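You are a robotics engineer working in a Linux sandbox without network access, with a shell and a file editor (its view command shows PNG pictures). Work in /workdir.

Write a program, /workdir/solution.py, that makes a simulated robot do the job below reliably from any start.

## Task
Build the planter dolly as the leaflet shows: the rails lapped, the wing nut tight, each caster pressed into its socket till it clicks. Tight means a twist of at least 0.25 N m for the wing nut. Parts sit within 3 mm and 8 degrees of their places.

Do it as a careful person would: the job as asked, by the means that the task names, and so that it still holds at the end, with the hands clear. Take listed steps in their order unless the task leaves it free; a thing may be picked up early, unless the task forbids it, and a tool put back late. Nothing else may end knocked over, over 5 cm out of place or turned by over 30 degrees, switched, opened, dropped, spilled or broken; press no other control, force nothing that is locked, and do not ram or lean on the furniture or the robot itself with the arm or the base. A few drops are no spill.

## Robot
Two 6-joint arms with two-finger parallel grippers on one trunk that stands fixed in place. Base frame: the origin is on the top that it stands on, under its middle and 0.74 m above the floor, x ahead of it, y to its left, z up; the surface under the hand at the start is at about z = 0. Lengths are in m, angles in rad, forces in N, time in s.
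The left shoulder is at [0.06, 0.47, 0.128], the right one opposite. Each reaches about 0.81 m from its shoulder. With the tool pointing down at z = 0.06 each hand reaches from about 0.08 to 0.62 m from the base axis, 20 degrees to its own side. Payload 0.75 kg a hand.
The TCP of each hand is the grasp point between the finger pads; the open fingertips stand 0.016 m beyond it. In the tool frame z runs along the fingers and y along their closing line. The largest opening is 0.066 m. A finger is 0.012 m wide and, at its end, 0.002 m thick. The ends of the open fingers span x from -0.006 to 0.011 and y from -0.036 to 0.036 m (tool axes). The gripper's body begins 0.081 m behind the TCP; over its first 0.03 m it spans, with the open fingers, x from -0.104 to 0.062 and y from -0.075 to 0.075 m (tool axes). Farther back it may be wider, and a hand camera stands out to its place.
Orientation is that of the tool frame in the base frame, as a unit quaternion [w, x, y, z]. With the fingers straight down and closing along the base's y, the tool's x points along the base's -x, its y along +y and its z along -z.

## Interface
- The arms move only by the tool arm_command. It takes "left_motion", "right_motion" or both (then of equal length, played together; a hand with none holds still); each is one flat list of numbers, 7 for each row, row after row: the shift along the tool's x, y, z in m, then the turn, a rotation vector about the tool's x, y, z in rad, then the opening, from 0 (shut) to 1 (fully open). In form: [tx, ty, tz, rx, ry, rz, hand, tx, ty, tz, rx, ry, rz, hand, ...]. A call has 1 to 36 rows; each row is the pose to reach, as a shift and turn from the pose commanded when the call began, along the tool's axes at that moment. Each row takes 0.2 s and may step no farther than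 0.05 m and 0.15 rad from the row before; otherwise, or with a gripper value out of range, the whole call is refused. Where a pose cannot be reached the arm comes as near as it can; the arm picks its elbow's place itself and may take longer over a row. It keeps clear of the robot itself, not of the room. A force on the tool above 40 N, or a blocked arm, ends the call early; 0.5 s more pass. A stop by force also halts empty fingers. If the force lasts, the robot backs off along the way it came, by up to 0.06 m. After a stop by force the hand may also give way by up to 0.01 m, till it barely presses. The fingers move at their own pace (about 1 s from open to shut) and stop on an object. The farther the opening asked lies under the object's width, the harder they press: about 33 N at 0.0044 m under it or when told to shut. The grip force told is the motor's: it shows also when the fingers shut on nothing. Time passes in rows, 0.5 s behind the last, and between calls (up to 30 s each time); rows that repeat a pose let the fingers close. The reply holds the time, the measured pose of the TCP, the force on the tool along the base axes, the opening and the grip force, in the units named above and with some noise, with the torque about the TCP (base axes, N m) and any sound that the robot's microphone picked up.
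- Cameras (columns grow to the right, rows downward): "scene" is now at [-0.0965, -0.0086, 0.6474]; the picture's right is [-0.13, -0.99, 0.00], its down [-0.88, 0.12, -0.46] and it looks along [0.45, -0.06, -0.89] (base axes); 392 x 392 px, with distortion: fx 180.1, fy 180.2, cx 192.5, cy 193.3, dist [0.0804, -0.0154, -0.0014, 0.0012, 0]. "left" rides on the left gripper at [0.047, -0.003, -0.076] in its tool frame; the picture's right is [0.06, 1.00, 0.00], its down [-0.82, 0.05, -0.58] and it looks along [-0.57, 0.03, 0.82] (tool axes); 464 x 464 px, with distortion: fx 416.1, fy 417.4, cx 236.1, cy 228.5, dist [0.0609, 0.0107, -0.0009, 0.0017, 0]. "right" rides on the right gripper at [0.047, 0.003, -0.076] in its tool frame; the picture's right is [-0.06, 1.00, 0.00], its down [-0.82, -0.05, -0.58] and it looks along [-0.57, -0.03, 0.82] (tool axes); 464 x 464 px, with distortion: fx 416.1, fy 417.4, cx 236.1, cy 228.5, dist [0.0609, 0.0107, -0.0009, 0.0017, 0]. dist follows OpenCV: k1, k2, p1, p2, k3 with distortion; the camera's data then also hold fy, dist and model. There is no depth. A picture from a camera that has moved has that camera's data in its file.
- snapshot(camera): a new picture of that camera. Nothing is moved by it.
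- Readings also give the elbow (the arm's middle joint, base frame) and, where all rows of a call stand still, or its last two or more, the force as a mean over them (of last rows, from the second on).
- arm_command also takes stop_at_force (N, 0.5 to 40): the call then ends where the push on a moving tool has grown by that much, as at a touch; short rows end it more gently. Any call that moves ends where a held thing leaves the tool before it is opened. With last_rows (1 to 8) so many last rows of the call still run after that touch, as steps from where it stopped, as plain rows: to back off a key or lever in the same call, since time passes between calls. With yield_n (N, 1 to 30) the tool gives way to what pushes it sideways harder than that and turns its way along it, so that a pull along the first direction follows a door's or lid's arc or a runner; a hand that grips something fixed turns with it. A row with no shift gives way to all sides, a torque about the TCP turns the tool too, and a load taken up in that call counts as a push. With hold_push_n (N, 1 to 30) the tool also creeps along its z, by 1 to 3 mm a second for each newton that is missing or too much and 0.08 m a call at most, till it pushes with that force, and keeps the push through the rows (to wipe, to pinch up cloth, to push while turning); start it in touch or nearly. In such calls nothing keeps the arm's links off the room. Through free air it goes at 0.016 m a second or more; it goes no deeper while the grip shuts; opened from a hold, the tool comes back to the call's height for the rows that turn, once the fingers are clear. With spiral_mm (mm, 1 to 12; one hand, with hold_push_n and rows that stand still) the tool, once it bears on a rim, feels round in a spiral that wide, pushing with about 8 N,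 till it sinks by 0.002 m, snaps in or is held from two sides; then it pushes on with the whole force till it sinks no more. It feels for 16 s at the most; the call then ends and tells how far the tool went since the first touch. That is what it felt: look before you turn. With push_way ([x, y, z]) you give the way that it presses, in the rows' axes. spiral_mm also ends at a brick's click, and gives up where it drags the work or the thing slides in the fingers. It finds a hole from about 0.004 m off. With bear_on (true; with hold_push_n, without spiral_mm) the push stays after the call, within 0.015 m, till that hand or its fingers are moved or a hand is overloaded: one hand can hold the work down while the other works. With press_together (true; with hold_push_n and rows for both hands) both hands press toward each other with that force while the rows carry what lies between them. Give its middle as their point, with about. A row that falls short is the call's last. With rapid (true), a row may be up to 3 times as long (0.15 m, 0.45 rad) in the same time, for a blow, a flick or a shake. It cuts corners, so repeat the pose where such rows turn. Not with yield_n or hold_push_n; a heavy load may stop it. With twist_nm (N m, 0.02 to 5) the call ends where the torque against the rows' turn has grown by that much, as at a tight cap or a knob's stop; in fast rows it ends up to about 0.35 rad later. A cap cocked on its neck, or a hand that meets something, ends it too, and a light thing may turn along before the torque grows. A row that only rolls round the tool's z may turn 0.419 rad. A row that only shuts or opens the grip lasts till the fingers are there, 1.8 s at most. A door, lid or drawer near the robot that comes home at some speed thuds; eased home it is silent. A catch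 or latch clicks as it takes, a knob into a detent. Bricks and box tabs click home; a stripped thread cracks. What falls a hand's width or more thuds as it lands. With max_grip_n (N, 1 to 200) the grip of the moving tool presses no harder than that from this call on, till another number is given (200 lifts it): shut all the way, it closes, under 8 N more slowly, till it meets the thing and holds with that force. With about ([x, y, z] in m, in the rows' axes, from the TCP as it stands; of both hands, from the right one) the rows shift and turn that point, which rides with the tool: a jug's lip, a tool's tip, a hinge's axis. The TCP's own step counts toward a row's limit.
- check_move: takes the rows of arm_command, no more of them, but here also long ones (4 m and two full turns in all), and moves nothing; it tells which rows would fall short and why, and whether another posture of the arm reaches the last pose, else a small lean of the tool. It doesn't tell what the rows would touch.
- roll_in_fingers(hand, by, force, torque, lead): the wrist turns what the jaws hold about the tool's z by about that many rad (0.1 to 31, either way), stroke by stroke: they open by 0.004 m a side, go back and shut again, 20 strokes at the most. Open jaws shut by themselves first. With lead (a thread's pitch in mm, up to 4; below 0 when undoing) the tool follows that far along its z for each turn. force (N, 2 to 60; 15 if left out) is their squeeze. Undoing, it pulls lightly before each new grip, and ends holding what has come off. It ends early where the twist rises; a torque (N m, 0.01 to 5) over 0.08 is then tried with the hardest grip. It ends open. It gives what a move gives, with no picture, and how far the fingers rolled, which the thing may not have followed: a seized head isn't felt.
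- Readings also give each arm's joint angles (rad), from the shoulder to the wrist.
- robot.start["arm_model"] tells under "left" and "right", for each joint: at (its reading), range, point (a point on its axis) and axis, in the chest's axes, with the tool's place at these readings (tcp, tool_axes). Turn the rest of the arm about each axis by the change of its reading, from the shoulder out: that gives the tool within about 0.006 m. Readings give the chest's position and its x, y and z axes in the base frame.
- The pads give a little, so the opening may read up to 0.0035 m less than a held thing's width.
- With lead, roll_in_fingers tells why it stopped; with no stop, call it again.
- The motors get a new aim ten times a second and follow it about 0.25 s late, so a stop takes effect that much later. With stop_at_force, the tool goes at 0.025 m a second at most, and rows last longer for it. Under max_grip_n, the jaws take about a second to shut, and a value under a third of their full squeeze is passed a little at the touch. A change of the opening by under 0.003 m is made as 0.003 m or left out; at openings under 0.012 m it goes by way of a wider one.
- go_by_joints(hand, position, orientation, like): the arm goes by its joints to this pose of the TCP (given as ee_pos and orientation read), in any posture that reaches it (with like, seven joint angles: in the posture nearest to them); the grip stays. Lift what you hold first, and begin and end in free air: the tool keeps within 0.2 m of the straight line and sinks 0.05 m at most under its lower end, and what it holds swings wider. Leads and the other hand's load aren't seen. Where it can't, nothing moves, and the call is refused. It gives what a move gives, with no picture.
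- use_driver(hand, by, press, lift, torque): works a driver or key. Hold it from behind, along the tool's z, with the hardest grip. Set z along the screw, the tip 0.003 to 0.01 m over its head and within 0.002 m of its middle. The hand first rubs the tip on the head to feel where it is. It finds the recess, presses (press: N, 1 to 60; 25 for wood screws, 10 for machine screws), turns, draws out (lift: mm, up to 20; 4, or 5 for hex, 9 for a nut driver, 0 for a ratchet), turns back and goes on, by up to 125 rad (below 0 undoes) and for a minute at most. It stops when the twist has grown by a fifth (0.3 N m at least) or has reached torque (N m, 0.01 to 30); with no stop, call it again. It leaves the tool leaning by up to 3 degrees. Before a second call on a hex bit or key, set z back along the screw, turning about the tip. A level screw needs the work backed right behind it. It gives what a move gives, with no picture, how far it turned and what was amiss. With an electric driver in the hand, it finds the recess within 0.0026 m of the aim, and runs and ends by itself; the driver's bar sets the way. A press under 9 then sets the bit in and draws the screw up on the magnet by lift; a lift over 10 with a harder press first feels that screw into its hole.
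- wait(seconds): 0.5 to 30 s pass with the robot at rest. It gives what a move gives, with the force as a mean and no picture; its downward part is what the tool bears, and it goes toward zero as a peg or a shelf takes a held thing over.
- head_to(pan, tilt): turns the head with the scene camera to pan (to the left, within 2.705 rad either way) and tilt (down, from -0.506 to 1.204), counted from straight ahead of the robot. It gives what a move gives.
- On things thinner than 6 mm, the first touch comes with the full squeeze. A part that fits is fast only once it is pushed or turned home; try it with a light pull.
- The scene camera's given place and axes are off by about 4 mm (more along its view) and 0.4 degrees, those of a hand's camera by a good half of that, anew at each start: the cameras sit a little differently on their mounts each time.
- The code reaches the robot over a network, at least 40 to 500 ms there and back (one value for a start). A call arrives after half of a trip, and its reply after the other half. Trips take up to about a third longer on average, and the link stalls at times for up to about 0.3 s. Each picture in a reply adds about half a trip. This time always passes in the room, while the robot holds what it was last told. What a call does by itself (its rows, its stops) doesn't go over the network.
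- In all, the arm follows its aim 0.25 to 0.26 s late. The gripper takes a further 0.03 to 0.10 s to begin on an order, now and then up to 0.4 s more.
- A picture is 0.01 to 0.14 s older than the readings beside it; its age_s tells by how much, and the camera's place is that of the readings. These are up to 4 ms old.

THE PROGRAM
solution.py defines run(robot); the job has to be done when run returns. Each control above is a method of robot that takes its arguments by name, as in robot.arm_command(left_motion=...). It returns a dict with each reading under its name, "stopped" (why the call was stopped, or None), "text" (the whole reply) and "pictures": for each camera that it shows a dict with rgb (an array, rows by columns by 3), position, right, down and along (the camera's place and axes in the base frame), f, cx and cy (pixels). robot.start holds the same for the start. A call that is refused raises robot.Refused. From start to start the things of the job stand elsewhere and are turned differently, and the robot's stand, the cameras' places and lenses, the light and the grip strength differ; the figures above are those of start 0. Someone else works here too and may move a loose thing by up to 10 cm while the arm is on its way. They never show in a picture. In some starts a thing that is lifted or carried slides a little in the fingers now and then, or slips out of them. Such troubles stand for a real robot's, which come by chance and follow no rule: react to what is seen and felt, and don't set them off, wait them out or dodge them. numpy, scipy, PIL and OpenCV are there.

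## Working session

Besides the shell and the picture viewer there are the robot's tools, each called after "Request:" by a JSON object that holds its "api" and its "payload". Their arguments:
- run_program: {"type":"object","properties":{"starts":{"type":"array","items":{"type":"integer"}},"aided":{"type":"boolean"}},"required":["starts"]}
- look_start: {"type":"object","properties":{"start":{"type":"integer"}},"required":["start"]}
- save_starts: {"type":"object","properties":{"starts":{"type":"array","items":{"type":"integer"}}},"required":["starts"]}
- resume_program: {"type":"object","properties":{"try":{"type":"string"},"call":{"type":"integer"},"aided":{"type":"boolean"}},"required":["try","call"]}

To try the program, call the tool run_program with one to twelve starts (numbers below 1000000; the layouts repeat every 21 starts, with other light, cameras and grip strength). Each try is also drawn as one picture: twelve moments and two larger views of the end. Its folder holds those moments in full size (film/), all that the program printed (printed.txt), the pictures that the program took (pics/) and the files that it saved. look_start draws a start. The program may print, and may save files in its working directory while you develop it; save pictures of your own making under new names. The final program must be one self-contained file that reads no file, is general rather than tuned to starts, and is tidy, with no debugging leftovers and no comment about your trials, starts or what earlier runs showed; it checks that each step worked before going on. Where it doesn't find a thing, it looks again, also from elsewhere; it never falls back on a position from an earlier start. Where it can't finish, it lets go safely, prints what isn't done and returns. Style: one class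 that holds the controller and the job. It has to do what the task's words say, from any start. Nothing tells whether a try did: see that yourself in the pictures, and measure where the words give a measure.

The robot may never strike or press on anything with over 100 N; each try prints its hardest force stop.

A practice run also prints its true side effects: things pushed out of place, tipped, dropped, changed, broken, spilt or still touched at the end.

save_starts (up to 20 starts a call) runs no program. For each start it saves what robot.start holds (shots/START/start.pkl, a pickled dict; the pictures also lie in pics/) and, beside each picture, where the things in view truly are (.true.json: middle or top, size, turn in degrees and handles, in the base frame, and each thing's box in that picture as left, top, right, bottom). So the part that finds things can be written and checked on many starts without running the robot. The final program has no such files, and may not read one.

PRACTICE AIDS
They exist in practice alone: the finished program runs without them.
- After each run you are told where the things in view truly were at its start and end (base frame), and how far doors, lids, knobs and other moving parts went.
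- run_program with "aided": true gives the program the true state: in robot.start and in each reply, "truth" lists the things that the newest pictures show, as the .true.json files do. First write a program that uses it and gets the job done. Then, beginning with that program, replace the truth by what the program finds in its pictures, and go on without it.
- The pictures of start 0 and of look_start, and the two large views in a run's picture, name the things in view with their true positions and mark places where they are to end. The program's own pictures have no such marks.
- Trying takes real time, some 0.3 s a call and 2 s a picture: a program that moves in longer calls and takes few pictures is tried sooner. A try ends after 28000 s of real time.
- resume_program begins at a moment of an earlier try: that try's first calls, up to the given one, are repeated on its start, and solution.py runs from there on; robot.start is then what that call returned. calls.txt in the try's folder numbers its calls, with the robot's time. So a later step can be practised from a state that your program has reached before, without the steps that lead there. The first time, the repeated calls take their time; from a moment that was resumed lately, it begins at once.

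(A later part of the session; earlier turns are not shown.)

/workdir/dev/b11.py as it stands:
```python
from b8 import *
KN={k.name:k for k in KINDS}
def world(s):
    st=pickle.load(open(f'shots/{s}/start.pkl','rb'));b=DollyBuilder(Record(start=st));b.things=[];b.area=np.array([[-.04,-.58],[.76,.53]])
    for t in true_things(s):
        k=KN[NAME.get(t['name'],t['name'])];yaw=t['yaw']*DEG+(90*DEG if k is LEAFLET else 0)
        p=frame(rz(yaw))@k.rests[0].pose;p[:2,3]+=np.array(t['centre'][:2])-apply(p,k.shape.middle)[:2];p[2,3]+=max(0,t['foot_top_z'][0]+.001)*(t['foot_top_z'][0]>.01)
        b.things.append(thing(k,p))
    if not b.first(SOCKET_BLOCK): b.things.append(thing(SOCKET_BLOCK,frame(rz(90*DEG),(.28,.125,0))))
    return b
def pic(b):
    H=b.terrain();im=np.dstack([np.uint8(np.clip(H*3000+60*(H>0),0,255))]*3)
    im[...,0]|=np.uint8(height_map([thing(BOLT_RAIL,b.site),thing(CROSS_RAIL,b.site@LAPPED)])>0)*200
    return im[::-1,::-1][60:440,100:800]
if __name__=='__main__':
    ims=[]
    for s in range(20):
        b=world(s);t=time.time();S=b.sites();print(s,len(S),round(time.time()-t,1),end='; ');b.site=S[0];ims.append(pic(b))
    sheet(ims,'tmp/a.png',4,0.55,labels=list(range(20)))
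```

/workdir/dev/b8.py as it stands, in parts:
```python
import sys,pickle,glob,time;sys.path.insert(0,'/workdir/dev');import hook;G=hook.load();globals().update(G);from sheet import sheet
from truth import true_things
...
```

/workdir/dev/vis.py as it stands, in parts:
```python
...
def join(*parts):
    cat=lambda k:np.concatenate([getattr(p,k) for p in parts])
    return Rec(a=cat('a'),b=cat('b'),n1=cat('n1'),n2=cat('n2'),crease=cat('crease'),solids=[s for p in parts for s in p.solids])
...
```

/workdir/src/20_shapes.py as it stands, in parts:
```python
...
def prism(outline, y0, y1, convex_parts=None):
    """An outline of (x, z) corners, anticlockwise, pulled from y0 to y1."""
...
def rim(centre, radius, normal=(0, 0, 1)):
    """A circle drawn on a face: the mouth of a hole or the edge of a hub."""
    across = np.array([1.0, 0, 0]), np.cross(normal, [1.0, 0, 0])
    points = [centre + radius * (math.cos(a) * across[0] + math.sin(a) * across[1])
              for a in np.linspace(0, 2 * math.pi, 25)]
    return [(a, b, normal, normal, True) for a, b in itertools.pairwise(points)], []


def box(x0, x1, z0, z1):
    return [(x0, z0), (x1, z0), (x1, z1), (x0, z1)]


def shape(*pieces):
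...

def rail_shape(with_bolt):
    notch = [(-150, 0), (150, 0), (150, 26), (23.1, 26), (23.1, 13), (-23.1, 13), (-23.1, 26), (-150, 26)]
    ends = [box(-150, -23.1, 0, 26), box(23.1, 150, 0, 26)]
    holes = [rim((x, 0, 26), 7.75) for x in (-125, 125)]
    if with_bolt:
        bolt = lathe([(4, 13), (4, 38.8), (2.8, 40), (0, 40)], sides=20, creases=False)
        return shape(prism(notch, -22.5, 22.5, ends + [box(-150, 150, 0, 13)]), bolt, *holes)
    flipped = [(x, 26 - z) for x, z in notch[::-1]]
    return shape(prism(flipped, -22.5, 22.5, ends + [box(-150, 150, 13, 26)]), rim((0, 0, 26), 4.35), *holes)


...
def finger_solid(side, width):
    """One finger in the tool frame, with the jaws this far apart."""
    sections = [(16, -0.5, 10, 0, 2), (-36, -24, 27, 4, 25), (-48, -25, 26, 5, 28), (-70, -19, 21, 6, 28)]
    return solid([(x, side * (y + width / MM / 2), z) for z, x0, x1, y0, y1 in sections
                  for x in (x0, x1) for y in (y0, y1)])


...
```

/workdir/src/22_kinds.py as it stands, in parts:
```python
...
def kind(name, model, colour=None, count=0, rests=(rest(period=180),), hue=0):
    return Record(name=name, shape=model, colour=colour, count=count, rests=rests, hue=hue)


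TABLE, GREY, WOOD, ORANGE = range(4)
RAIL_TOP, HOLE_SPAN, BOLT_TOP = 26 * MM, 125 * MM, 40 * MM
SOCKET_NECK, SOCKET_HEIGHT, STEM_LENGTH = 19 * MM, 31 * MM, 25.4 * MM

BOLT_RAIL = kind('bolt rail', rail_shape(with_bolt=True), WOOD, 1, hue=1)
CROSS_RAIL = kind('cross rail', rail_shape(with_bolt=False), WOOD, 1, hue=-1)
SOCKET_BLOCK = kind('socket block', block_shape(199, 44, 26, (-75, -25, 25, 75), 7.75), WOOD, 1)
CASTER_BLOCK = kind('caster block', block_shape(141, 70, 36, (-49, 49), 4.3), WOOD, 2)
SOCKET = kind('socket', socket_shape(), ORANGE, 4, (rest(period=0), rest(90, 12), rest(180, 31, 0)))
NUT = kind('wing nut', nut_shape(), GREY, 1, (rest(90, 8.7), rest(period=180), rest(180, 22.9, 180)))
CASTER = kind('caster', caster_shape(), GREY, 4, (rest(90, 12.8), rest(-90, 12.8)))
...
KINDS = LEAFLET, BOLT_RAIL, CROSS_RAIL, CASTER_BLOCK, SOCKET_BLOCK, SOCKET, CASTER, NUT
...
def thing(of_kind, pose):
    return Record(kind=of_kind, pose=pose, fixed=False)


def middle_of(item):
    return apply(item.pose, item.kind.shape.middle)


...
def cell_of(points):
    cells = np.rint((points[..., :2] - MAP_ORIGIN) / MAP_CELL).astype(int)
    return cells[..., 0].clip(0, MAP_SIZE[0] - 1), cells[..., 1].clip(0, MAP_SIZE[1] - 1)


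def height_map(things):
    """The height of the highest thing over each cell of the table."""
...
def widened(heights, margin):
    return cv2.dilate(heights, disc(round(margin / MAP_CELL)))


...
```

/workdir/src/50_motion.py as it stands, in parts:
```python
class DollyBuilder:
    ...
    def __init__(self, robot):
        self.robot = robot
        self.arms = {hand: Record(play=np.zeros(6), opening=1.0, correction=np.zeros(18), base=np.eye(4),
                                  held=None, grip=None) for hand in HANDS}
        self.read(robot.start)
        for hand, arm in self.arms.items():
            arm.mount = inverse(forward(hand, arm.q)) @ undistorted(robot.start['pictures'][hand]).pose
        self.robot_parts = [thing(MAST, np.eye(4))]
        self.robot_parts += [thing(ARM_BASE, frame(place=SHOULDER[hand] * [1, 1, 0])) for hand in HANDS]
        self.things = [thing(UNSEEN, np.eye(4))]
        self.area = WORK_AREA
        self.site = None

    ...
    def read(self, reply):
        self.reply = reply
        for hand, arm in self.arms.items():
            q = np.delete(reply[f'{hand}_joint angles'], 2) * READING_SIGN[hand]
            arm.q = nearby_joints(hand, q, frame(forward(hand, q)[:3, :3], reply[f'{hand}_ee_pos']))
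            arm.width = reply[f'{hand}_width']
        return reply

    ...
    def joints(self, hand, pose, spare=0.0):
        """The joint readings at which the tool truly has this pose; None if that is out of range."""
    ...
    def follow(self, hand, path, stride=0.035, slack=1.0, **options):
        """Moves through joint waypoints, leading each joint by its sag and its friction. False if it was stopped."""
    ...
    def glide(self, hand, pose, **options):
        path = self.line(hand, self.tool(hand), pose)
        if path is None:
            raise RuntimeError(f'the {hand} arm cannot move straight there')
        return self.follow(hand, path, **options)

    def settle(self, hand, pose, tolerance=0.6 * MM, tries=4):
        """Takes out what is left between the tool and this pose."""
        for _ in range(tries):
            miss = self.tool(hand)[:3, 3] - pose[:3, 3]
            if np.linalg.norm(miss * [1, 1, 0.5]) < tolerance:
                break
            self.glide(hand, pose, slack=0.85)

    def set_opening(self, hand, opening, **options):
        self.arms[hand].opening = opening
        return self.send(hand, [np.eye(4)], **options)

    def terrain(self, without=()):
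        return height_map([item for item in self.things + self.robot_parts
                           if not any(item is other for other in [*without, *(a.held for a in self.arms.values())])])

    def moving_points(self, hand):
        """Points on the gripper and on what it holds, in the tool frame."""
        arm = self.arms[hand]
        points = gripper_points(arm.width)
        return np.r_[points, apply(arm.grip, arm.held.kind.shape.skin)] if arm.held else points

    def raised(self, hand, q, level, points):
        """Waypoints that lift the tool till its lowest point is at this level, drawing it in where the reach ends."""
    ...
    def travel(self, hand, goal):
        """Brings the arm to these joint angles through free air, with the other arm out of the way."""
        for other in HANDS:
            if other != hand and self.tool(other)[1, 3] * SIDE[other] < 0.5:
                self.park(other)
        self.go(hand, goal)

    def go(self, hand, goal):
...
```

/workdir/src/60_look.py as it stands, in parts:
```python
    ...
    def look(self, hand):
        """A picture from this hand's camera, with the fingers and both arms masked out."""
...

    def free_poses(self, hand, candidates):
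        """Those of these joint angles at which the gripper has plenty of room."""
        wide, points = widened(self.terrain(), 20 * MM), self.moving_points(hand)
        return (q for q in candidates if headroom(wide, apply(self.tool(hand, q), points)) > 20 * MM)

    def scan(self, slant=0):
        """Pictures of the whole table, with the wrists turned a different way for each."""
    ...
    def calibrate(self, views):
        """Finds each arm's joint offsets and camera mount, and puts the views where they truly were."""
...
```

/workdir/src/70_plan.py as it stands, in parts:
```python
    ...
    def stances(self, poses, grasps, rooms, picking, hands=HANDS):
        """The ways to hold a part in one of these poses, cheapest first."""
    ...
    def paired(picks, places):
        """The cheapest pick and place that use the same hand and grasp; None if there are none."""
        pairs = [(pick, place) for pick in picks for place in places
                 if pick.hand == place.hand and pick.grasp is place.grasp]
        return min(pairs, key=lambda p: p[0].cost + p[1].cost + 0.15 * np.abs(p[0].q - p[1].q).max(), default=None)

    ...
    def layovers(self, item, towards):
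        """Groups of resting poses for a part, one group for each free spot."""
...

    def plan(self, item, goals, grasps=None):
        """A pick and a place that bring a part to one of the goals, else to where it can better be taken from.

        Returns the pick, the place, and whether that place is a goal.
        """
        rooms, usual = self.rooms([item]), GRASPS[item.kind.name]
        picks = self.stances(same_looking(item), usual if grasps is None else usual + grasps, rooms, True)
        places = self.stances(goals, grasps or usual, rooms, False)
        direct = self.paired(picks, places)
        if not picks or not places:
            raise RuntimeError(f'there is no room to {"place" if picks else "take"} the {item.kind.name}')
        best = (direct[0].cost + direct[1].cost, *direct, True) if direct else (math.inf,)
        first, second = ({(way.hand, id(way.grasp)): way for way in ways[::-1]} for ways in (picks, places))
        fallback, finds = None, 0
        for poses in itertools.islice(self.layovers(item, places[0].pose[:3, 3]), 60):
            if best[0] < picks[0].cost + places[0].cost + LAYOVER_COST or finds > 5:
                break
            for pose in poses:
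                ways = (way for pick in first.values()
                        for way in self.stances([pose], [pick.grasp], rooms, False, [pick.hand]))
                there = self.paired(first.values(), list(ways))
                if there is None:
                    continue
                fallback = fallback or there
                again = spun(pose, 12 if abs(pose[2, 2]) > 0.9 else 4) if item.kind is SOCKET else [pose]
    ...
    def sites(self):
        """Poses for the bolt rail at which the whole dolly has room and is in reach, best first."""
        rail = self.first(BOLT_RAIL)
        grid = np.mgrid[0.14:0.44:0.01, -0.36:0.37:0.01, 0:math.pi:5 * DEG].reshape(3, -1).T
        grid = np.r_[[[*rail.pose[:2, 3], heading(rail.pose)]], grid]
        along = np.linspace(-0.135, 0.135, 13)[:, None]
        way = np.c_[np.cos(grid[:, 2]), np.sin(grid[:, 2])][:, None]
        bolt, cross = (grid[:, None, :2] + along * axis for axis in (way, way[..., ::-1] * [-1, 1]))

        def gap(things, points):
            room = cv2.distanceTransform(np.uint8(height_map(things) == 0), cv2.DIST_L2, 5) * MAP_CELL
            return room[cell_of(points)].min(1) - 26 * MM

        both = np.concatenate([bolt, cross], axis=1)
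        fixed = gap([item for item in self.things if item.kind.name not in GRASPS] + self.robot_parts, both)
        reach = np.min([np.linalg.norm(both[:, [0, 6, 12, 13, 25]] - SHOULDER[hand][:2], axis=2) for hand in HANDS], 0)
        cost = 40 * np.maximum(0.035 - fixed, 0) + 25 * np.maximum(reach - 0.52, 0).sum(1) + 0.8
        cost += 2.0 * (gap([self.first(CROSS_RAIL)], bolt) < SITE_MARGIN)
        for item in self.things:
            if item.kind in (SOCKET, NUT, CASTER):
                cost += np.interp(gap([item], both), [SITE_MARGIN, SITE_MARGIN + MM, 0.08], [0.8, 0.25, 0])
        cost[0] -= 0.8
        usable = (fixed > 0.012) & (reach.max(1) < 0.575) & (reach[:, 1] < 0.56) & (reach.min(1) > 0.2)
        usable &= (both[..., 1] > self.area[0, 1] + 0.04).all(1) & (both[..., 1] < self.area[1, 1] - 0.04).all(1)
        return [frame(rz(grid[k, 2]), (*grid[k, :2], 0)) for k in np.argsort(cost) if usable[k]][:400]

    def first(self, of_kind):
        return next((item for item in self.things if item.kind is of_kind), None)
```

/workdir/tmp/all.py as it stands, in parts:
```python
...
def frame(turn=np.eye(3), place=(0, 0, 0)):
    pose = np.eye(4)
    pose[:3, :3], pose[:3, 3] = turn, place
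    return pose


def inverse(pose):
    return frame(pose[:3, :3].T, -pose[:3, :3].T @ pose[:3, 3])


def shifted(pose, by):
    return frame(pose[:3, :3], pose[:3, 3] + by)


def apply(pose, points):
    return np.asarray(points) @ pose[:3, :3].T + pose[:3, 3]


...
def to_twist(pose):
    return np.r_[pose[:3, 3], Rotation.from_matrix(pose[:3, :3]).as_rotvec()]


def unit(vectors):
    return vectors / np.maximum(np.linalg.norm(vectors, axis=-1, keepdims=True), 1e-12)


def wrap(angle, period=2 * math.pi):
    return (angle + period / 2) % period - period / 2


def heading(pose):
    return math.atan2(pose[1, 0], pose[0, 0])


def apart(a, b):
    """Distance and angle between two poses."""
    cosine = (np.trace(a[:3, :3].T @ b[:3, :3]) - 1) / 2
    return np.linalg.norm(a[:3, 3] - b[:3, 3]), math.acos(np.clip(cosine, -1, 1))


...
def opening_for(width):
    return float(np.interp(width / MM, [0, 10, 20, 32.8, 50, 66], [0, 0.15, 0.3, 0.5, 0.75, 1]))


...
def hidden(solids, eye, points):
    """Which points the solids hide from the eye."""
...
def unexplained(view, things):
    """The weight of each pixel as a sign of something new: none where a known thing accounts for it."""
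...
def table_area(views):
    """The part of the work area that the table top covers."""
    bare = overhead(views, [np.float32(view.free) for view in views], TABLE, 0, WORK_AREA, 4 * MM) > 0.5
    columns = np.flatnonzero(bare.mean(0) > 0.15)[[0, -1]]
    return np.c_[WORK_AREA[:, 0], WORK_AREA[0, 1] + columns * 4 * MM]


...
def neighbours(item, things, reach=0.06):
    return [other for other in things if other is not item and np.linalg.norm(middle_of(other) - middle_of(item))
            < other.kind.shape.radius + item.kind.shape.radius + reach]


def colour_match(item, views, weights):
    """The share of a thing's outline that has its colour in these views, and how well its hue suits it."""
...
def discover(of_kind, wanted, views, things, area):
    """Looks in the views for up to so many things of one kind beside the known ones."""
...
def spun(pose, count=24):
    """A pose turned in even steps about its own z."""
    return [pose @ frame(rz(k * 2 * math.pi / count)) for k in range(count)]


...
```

View /workdir/tmp/a.png

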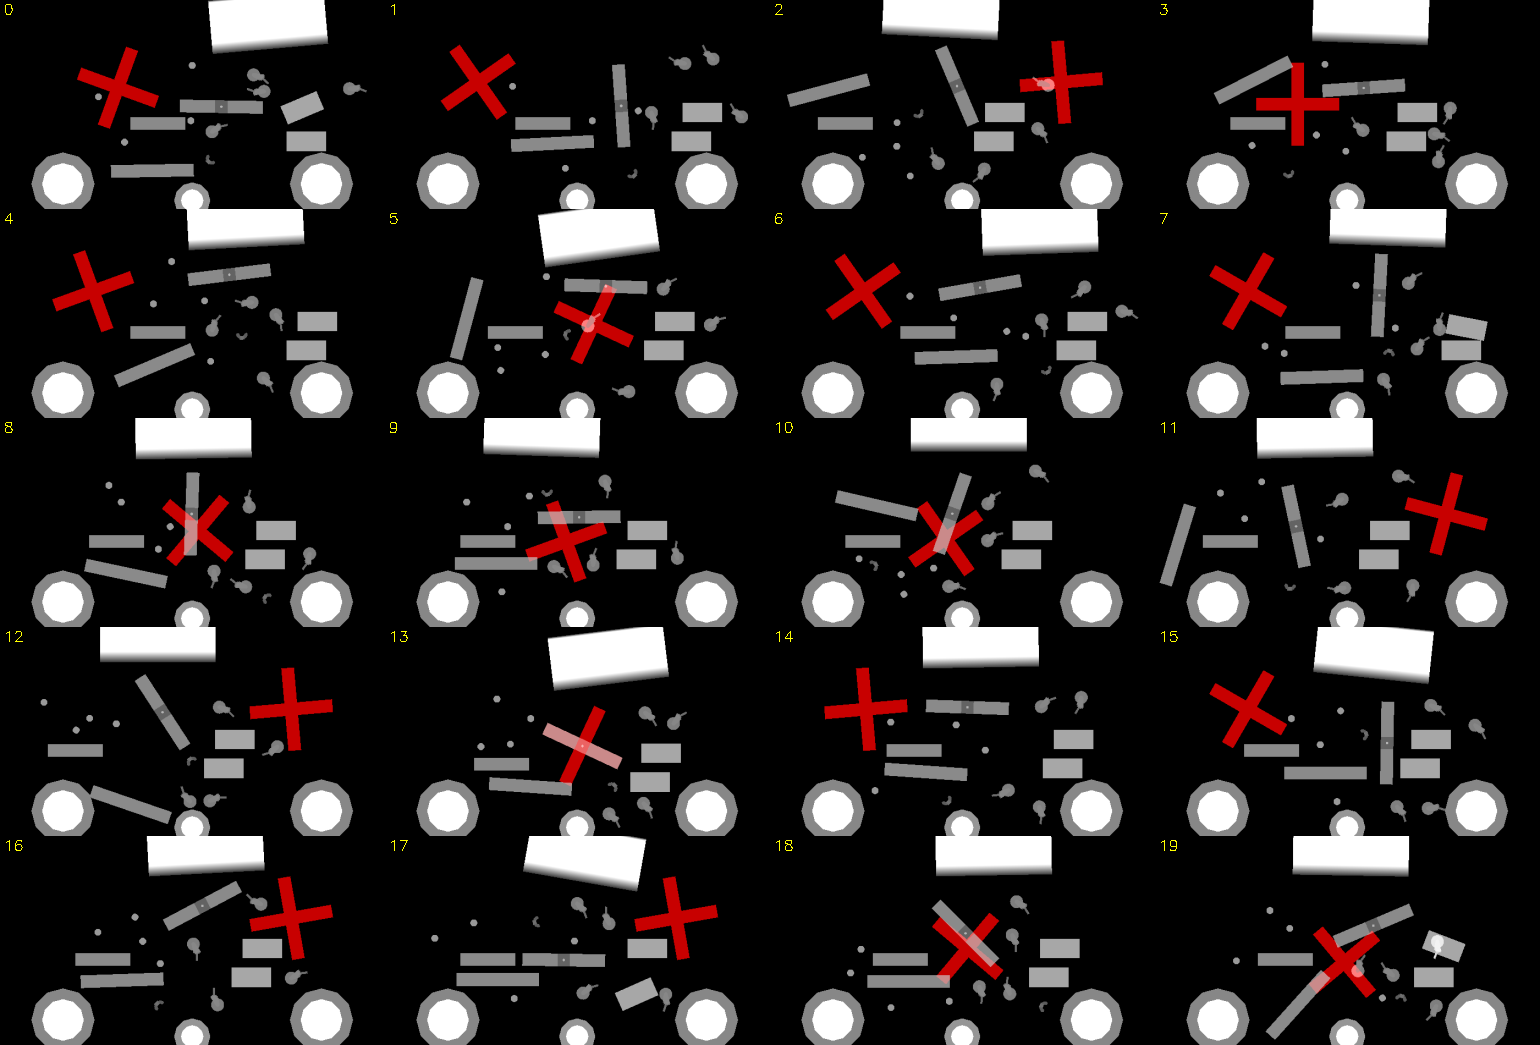

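```bash
cd /workdir; cat > dev/ed.py <<'E'
def sub(p,*pairs):
    p='/workdir/src/'+p;s=open(p).read()
    for a,b in pairs:
        assert a in s,(p,a)
        s=s.replace(a,b)
    open(p,'w').write(s)
E
python - <<'E'
import sys;sys.path.insert(0,'dev');from ed import sub
sub('70_plan.py',
('''        for item in self.things:
            if item.kind in (SOCKET, NUT, CASTER):
                cost += np.interp(gap([item], both), [SITE_MARGIN, SITE_MARGIN + MM, 0.08], [0.8, 0.25, 0])
''','''        for item in self.things:
            if item.kind.name in GRASPS:
                spans = [np.maximum(np.linalg.norm(grid[:, :2] - SHOULDER[hand][:2], axis=1),
                                    np.linalg.norm((middle_of(item) - SHOULDER[hand])[:2]) - 0.05) for hand in HANDS]
                cost += np.interp(np.minimum(*spans), [0.56, 0.64], [0, 0.7])
            if item.kind in (SOCKET, NUT, CASTER):
                cost += np.interp(gap([item], both), [SITE_MARGIN, SITE_MARGIN + MM, 0.08], [0.7, 0.25, 0])
'''),
('''    def plan(self, item, goals, grasps=None):''','''    def plan(self, item, goals, grasps=None, aside=False):'''),
('''        direct = self.paired(picks, places)
        if not picks or not places:
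''','''        direct = None if aside else self.paired(picks, places)
        if not picks or not (places or aside):
'''),
('''        for poses in itertools.islice(self.layovers(item, places[0].pose[:3, 3]), 60):
            if best[0] < picks[0].cost + places[0].cost + LAYOVER_COST or finds > 5:
''','''        least = picks[0].cost + min((way.cost for way in places), default=0) + LAYOVER_COST
        for poses in itertools.islice(self.layovers(item, goals[0][:3, 3]), 60):
            if best[0] < least + 3 or finds > 5 or (fallback and not places):
'''))
sub('20_shapes.py',
('''def rail_shape(with_bolt):''','''def rail(with_bolt):'''),
('''        return shape(prism(notch, -22.5, 22.5, ends + [box(-150, 150, 0, 13)]), bolt, *holes)''','''        return prism(notch, -22.5, 22.5, ends + [box(-150, 150, 0, 13)]), bolt, *holes'''),
('''    return shape(prism(flipped, -22.5, 22.5, ends + [box(-150, 150, 13, 26)]), rim((0, 0, 26), 4.35), *holes)
''','''    return prism(flipped, -22.5, 22.5, ends + [box(-150, 150, 13, 26)]), rim((0, 0, 26), 4.35), *holes


def crosswise(piece):
    edges, solids = piece
    turn = rz(90 * DEG).T
    return [(*(np.array(edge[:4]) @ turn), edge[4]) for edge in edges], [np.array(corners) @ turn for corners in solids]
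'''))
sub('22_kinds.py',("rail_shape(with_bolt=True)","shape(*rail(with_bolt=True))"),
("rail_shape(with_bolt=False), WOOD, 1, hue=-1)\n","shape(*rail(with_bolt=False)), WOOD, 1, hue=-1)\nFRAME = kind('lapped rails', shape(*rail(with_bolt=True), *map(crosswise, rail(with_bolt=False))), WOOD, 1)\n"),
("    return Record(kind=of_kind, pose=pose, fixed=False)",'    """seat: its pose on the dolly\'s frame once it is built in."""\n    return Record(kind=of_kind, pose=pose, seat=None)'))
E
cat >> src/60_look.py <<'E'
    def survey(self):
        """Calibrates the arms and finds every thing on the table."""
        views = []
        for slant in range(3):
            views += self.scan(slant)
            if not self.calibrate(views):
                continue
            self.area, found = table_area(views), []
            for of_kind in KINDS:
                found += discover(of_kind, of_kind.count, views, found + self.robot_parts, self.area)
            if all(sum(item.kind is k for item in found) == k.count for k in KINDS):
                self.things = found
                return
        raise RuntimeError('not every part could be found')

    def visible_share(self, hand, q, points, besides):
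        """How many of these points the hand's camera would see at these joint angles."""
        arm, tool = self.arms[hand], self.tool(hand, q)
        camera = tool @ arm.mount
        places = apply(inverse(camera), points)
        seen = (np.abs(places[:, :2]) < 0.48 * places[:, 2:]).all(1)
        blockers = [([finger_solid(side, arm.width - 3 * MM) for side in (-1, 1)], tool)]
        blockers += [(item.kind.shape.solids, tool @ arm.grip if item is arm.held else item.pose)
                     for item in self.things if item is not besides]
        for solids, pose in blockers:
            seen &= ~hidden(solids, apply(inverse(pose), camera[:3, 3]), apply(inverse(pose), points))
        return seen.mean()

    def sighted(self, item, view, spread=(0.004, 0.004, 0.0015, 0.008, 0.008, 0.06), centre=None):
        """Checks in a close view that a thing is where it is believed to be, and refines its pose."""
        others = neighbours(item, self.things, 0.15)
        axes = frame(place=middle_of(item) if centre is None else centre)
        found = fit(item.kind.shape, item.pose, [view], axes, spread, others, (16, 12, 8, 6, 4, 3, 3))
        moved = thing(item.kind, found.pose)
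        share = colour_match(moved, [view], [unexplained(view, others)])[0]
        self.note('sighted', item, view, found, share)
        if found.score < 0.28 or found.seen < 15 or share < 0.45:
            return False
        self.put(item, found.pose)
        return True

    def put(self, item, pose):
        """Sets where a thing is; what is built onto the frame moves with it."""
        item.pose = pose
        for other in self.things if item.kind is FRAME else ():
            if other.seat is not None:
                other.pose = pose @ other.seat

    def still_held(self, hand, view):
        """Checks by the jaws' width and by sight that the hand has its part, and measures how it sits."""
        arm = self.arms[hand]
        if abs(arm.width - arm.grasp.width) > 6 * MM:
            return False
        axes = view.tool @ frame(place=arm.grasp.spot)
        spread = (0.004, 0.001, 0.004, 0.02, 0.12, 0.02)
        found = fit(arm.held.kind.shape, view.tool @ arm.grip, [view], axes, spread, (), (20, 14, 10, 7, 5, 4, 3, 3))
        self.note('held', arm.held, view, found, to_twist(inverse(axes) @ found.pose @ inverse(view.tool @ arm.grip) @ axes))
        if found.score > 0.25:
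            arm.grip = inverse(view.tool) @ found.pose
        arm.held.pose = view.tool @ arm.grip
        return True

    def note(self, *a):
        pass

E
cat > src/80_hands.py <<'E'
    # ------------------------------------------------------------ picking and placing

    def reachable(self, hand, pose):
        q = self.joints(hand, pose, -0.03)
        if q is None:
            raise RuntimeError(f'the {hand} arm does not reach that far')
        return q

    def pick(self, item, way):
        """Takes a part the planned way, having seen that it is still there."""
        hand, grasp, arm = way.hand, way.grasp, self.arms[way.hand]
        label = inverse(item.pose) @ way.pose

        def aim(back):
            return item.pose @ label @ grasp.pose @ frame(place=(0, 0, -back))

        arm.opening = opening_for(grasp.width + 2 * JAW_GAP)
        self.travel(hand, self.reachable(hand, aim(BACK_OFF)))
        if not self.sighted(item, self.look(hand)):
            raise RuntimeError(f'the {item.kind.name} is not where it was')
        self.glide(hand, aim(14 * MM))
        self.settle(hand, aim(14 * MM), 1.5 * MM)
        self.glide(hand, aim(3 * MM))
        self.settle(hand, aim(0), 1.0 * MM, 3)
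        self.set_opening(hand, 0.0)
        self.note('shut', hand, to_twist(inverse(aim(0)) @ self.tool(hand)))
        if abs(arm.width - grasp.width) > 6 * MM:
            raise RuntimeError(f'the fingers missed the {item.kind.name}')
        item.pose = item.pose @ label
        arm.held, arm.grasp, arm.grip = item, grasp, inverse(self.tool(hand)) @ item.pose
        arm.grip[1, 3] -= apply(arm.grip @ grasp.pose, grasp.spot)[1]

    def hover(self, hand, goal, lift):
        """The tool pose that holds the part this high over its goal."""
        return shifted(goal @ inverse(self.arms[hand].grip), UP * lift)

    def lower(self, hand, goal, lift, tolerance=0.6 * MM):
        """Lowers the held part in stages till it hangs this high over its goal."""
        self.glide(hand, self.hover(hand, goal, lift + 10 * MM))
        self.settle(hand, self.hover(hand, goal, lift + 7 * MM), 2 * tolerance + 1.5 * MM, 2)
        self.glide(hand, self.hover(hand, goal, lift + 2 * MM))
        self.settle(hand, self.hover(hand, goal, lift), tolerance)

    def let_go(self, hand):
        """Opens the jaws and draws the hand straight up."""
        arm = self.arms[hand]
        if arm.held:
            arm.held.pose = self.tool(hand) @ arm.grip
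        self.set_opening(hand, opening_for(arm.width + 2 * JAW_GAP))
        arm.held = None
        self.lift(hand, HOVER)

    def lift(self, hand, height):
        points = self.moving_points(hand)
        path = self.raised(hand, self.arms[hand].q, apply(self.tool(hand), points)[:, 2].min() + height, points)
        if path and len(path) > 1:
            self.follow(hand, path[1:])

    def put_down(self, hand, goal):
        """Sets the held part down on the table."""
        item = self.arms[hand].held
        self.travel(hand, self.reachable(hand, self.hover(hand, goal, HOVER)))
        if not self.still_held(hand, self.look(hand)):
            raise RuntimeError(f'the {item.kind.name} slipped out of the fingers')
        self.lower(hand, goal, 0, 1.5 * MM)
        self.note('down', hand, to_twist(inverse(goal) @ self.tool(hand) @ self.arms[hand].grip))
        self.let_go(hand)
        item.pose = goal

    def fetch(self, item, goals, grasps=None):
        """Gets a part into a hand so that it can go to one of the goals; returns that hand and that goal."""
        for _ in range(4):
            pick, place, direct = self.plan(item, goals, grasps)
            self.pick(item, pick)
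            if direct:
                return place.hand, place.pose
            self.put_down(place.hand, place.pose)
        raise RuntimeError(f'no good hold on the {item.kind.name} was found')

    def line_up(self, hand, seat, base, lift):
        """Looks at the held part and at its seat on the base, from a pose that shows both; returns the goal."""
        arm, goal = self.arms[hand], base.pose @ seat
        over = self.hover(hand, goal, lift + HOVER)
        mouth = np.array([apply(turn, (11 * MM, 0, 0)) for turn in spun(shifted(goal, UP * (lift + 2 * MM)), 12)])
        ahead, left = unit(np.cross(over[:3, 1], UP)), over[:3, 1]
        options = []
        for x, y in itertools.product((0, -0.02, 0.02, -0.04, 0.04, -0.06, 0.06), (0, -0.04, 0.04, -0.07, 0.07)):
            for q in self.free_poses(hand, filter(lambda q: q is not None,
                                                  [self.joints(hand, shifted(over, x * ahead + y * left))]), 8 * MM):
                options.append((math.hypot(x, 1.5 * y) * 3 - self.visible_share(hand, q, mouth, base), q))
        self.travel(hand, min(options, key=lambda option: option[0], default=(0, self.reachable(hand, over)))[1])
        view = self.look(hand)
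        if not self.still_held(hand, view):
            raise RuntimeError(f'the {arm.held.kind.name} slipped out of the fingers')
        if not self.sighted(base, view, (0.003, 0.003, 0.001, 0.004, 0.004, 0.01), goal[:3, 3]):
            raise RuntimeError(f'the {base.kind.name} is not where it was')
        goal = base.pose @ seat
        self.glide(hand, self.hover(hand, goal, lift + 0.03))
        return goal

E
python - <<'E'
import sys;sys.path.insert(0,'/workdir/dev');from ed import sub
sub('60_look.py',('''    def free_poses(self, hand, candidates):''','''    def free_poses(self, hand, candidates, margin=20 * MM):'''),
('widened(self.terrain(), 20 * MM)','widened(self.terrain(), margin)'),('points)) > 20 * MM)','points)) > margin)'))
sub('80_hands.py',('''        options = []
        for x, y in itertools.product((0, -0.02, 0.02, -0.04, 0.04, -0.06, 0.06), (0, -0.04, 0.04, -0.07, 0.07)):
            for q in self.free_poses(hand, filter(lambda q: q is not None,
                                                  [self.joints(hand, shifted(over, x * ahead + y * left))]), 8 * MM):
                options.append((math.hypot(x, 1.5 * y) * 3 - self.visible_share(hand, q, mouth, base), q))
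        self.travel(hand, min(options, key=lambda option: option[0], default=(0, self.reachable(hand, over)))[1])
''','''        options = [self.joints(hand, shifted(over, x * ahead + y * left))
                   for x in np.arange(-3, 4) * 0.02 for y in (0, -0.04, 0.04, -0.07, 0.07)]
        options = self.free_poses(hand, [q for q in options if q is not None], 8 * MM)
        self.travel(hand, min(options, default=self.reachable(hand, over), key=lambda q: 3 * apart(
            self.tool(hand, q), over)[0] - self.visible_share(hand, q, mouth, base)))
'''))
sub('50_motion.py',('held=None, grip=None','held=None, grasp=None, grip=None'))
E
cat > src/90_job.py <<'E'
    # ------------------------------------------------------------ the job

    def loose(self, of_kind):
        """The parts of a kind that are not built in yet, nearest to the dolly first."""
        parts = [item for item in self.things if item.kind is of_kind and item.seat is None]
        return sorted(parts, key=lambda item: np.linalg.norm(middle_of(item) - self.site[:3, 3]))

    def goals_of(self, of_kind):
        """Where parts of a kind go, on the dolly at its site."""
        if of_kind is CROSS_RAIL:
            return spun(self.site @ LAPPED, 2)
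        if of_kind is NUT:
            return spun(shifted(self.site, UP * BOLT_TOP), 12)
        height = RAIL_TOP - SOCKET_NECK + (SOCKET_HEIGHT if of_kind is CASTER else 0)
        holes = [turn @ frame(place=(HOLE_SPAN, 0, height)) for turn in spun(self.site, 4)]
        filled = [item.pose[:3, 3] for item in self.things if item.kind is of_kind and item.seat is not None]
        return [pose for hole in holes if all(np.linalg.norm(hole[:3, 3] - place) > 0.05 for place in filled)
                for pose in spun(hole)]

    def choose_site(self):
        movable = [item for item in self.things if item.kind.name in GRASPS]
        rooms = self.rooms(movable)
        for site in self.sites():
            if (self.stances(spun(site, 2), GRASPS[BOLT_RAIL.name], rooms, False)
                    and self.stances(spun(site @ LAPPED, 2), GRASPS[CROSS_RAIL.name], rooms, False)):
                self.site = site
                return
        raise RuntimeError('there is no room for the dolly')

    def clear_site(self, rails):
        """Moves aside the loose parts that lie where these rails are to go."""
        kept = widened(height_map(rails), SITE_MARGIN - 4 * MM)
        for item in self.things:
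            if (item.kind.name in GRASPS and all(item.kind is not rail.kind for rail in rails)
                    and item.kind is not BOLT_RAIL and kept[cell_of(apply(item.pose, item.kind.shape.skin))].any()):
                pick, place, _ = self.plan(item, self.goals_of(item.kind), NUT_TURNING if item.kind is NUT else None, True)
                self.pick(item, pick)
                self.put_down(place.hand, place.pose)

    def lay_bolt_rail(self):
        rail = self.first(BOLT_RAIL)
        self.choose_site()
        self.clear_site([thing(BOLT_RAIL, self.site)])
        if apart(rail.pose, self.site)[0] > 2 * MM or abs(wrap(heading(rail.pose) - heading(self.site), math.pi)) > DEG:
            self.put_down(*self.fetch(rail, spun(self.site, 2)))
        self.site = rail.pose
        self.clear_site([thing(CROSS_RAIL, self.site @ LAPPED)])

E
cat > dev/b12.py <<'E'
from b11 import *
def fake(b):
    L=b.log=[]
    def pick(item,way): b.arms[way.hand].held=item;item.pose=way.pose;L.append('%s%s(%.0f)'%(item.kind.name[:3],way.hand[0].upper(),way.cost))
    def put(hand,goal): b.arms[hand].held.pose=goal;b.arms[hand].held=None;L.append('v ')
    b.pick=pick;b.put_down=put
def job(b):
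    b.lay_bolt_rail();b.log.append('| ')
    for k,n in ((CROSS_RAIL,1),(NUT,1),(SOCKET,4),(CASTER,4)):
        for i in range(n):
            it=b.loose(k)[0];h,g=b.fetch(it,b.goals_of(k),NUT_TURNING if k is NUT else None);it.pose=g;it.seat=g;b.arms[h].held=None;b.log.append('. ')
            if k is CASTER and not b.stances([g],CASTER_PRESSING,b.rooms([it]),True): b.log.append('NOPRESS ')
if __name__=='__main__':
    ims=[]
    for s in map(int,sys.argv[1:]):
        b=world(s);fake(b);t=time.time()
        try: job(b)
        except RuntimeError as e: b.log.append('FAIL '+str(e))
        print(s,round(time.time()-t),''.join(b.log),flush=True)
E
(python dev/b12.py 0 1 2 3 4 5 6 7 8 9 > tmp/o1 2>&1 & python dev/b12.py 10 11 12 13 14 15 16 17 18 19 > tmp/o2 2>&1; wait; cat tmp/o1 tmp/o2)
```

```text
0 4 casL(0)v bolR(0)v | croL(1). FAIL there is no room to take the wing nut
1 10 bolR(1)v | croL(1). winR(0)v winR(0)v winR(0)v winR(0)v FAIL no good hold on the wing nut was found
2 19 casL(0)v casR(0)v bolR(1)v | croL(1). winL(1)v winL(0). socL(0). socL(0). socL(0). socL(1). casR(1). NOPRESS casL(1). NOPRESS casR(3)v casL(1). casR(2). 
3 19 casR(0)v bolR(0)v | croL(1). winL(2)v winL(0). socL(0). socL(0). socL(0). socL(2)v socR(0). casR(1). FAIL there is no room to take the caster
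4 18 socL(0)v casL(0)v bolR(0)v | croL(1). winR(1)v winR(0). socR(0). socL(0). socL(0). socL(1)v socR(0). casR(1). casR(1). casR(1). casL(1). 
5 4 casL(0)v bolR(0)v | croL(1). FAIL there is no room to take the wing nut
6 13 bolR(1)v socR(0)v | croR(1). winR(3)v winR(3)v winR(0). socR(0). socR(0). socR(0). socL(0)v socR(0). FAIL there is no room to take the caster
7 4 casR(1)v bolR(1)v | croL(1). FAIL there is no room to take the wing nut
8 23 bolL(1)v | croL(1). winR(2)v winL(4)v winL(0). socL(0). socL(0). socL(0). socL(0)v socR(0). casR(1). casR(0)v casR(1). casR(2). casR(1). 
9 20 bolL(1)v | croL(1). winL(1)v winL(4)v winL(0). socL(0). socL(0). socL(0). socL(0). casL(1)v casL(1). casR(3)v casR(1). casR(0)v casR(1). casR(0)v casR(1). 
10 16 bolL(0)v | croL(1). winL(0)v winL(0)v winL(0)v winL(0)v FAIL no good hold on the wing nut was found
11 19 casL(2)v bolL(0)v | croL(1). winL(1)v winL(0). socL(0). socL(0). socL(0). socL(0). casR(0)v casR(1). NOPRESS casR(1). casR(1). casR(0)v casR(1). 
12 19 bolL(0)v | croL(1). winL(1)v winL(3)v winL(0). socL(0). socL(0). socL(0). socL(0). casL(1)v casL(1). casR(0)v casR(1). casL(3)v casL(1). casR(1). 
13 10 | croL(1). winR(0)v winR(0)v winR(0)v winR(0)v FAIL no good hold on the wing nut was found
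14 15 socR(0)v bolR(1)v | croR(1). winL(1)v winL(0). socL(0). socR(0). socL(0). socL(0). casR(3). casR(2). casR(1). NOPRESS casR(1). 
15 17 winL(0)v bolR(0)v | croL(1). winL(0)v winL(0)v winL(0)v winL(0)v FAIL no good hold on the wing nut was found
16 9 bolL(1)v casR(0)v | croR(2). winL(0)v winL(0)v winL(0)v winL(0)v FAIL no good hold on the wing nut was found
17 19 casL(0)v bolL(0)v | croL(1). winL(0)v winR(2)v winL(0). socL(0). socL(0). socL(0). socL(0). casR(1). casR(1)v casL(1). FAIL there is no room to take the caster
18 5 bolR(0)v | croL(1). winR(0)v winR(0)v winR(0)v winR(0)v FAIL no good hold on the wing nut was found
19 22 casL(0)v bolR(0)v | croL(1). winR(2)v winR(0). socR(0). socL(0). socL(0). socL(1)v socR(0). casR(4). casL(1). casR(1). casR(2)v casR(1). 
```

```bash
cd /workdir; ls; wc -l src/*.py dev/*.py; cat solution.py; cat dev/hook.py dev/ed.py
```

```text
dev
mont.py
pics
runs
shots
solution.py
src
start0
tmp
   147 src/10_geometry.py
   138 src/20_shapes.py
    77 src/22_kinds.py
   150 src/30_vision.py
    87 src/32_specks.py
   151 src/34_search.py
    20 src/40_helpers.py
    64 src/42_grasps.py
   155 src/50_motion.py
   141 src/60_look.py
   132 src/70_plan.py
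    99 src/80_hands.py
    48 src/90_job.py
    34 dev/an1.py
    20 dev/an10.py
    15 dev/an2.py
    22 dev/an3.py
    25 dev/an4.py
     4 dev/an5.py
    61 dev/an6.py
    11 dev/an7.py
    15 dev/an8.py
    21 dev/an9.py
    18 dev/b1.py
    48 dev/b10.py
    19 dev/b11.py
    19 dev/b12.py
    11 dev/b2.py
    20 dev/b3.py
    35 dev/b4.py
     7 dev/b5.py
    15 dev/b6.py
    26 dev/b7.py
    24 dev/b8.py
    13 dev/b9.py
    31 dev/cad.py
     6 dev/ed.py
     9 dev/hook.py
    42 dev/kin.py
    83 dev/mot.py
     9 dev/sheet.py
     6 dev/truth.py
   150 dev/vis.py
  2228 total
import sys,time,pickle; sys.path.insert(0,'/workdir/dev')
import hook; globals().update(hook.load())
def run(robot):
    b=DollyBuilder(robot);t=time.process_time()
    views=b.scan();print(len(views),'cpu',time.process_time()-t,b.reply['time_s'])
    print(b.calibrate(views),'cpu',time.process_time()-t)
    pickle.dump((robot.start['truth'],[hook.slim(v) for v in views],{h:a.correction for h,a in b.arms.items()}),open('log.pkl','wb'))
import glob,pickle,time,os
def load(extra=''):
    g={}
    src=''.join(open(f).read() for f in sorted(glob.glob('/workdir/src/*.py')))
    open('/workdir/tmp/all.py','w').write(src)
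    exec(compile(src,'/workdir/tmp/all.py','exec'),g);return g
def slim(v):
    from types import SimpleNamespace as R
    return R(**{k:x for k,x in vars(v).items() if k in('rgb','f','centre','pinhole','pose','free','hand','mount','q','tool')})
def sub(p,*pairs):
    p='/workdir/src/'+p;s=open(p).read()
    for a,b in pairs:
        assert a in s,(p,a)
        s=s.replace(a,b)
    open(p,'w').write(s)
```

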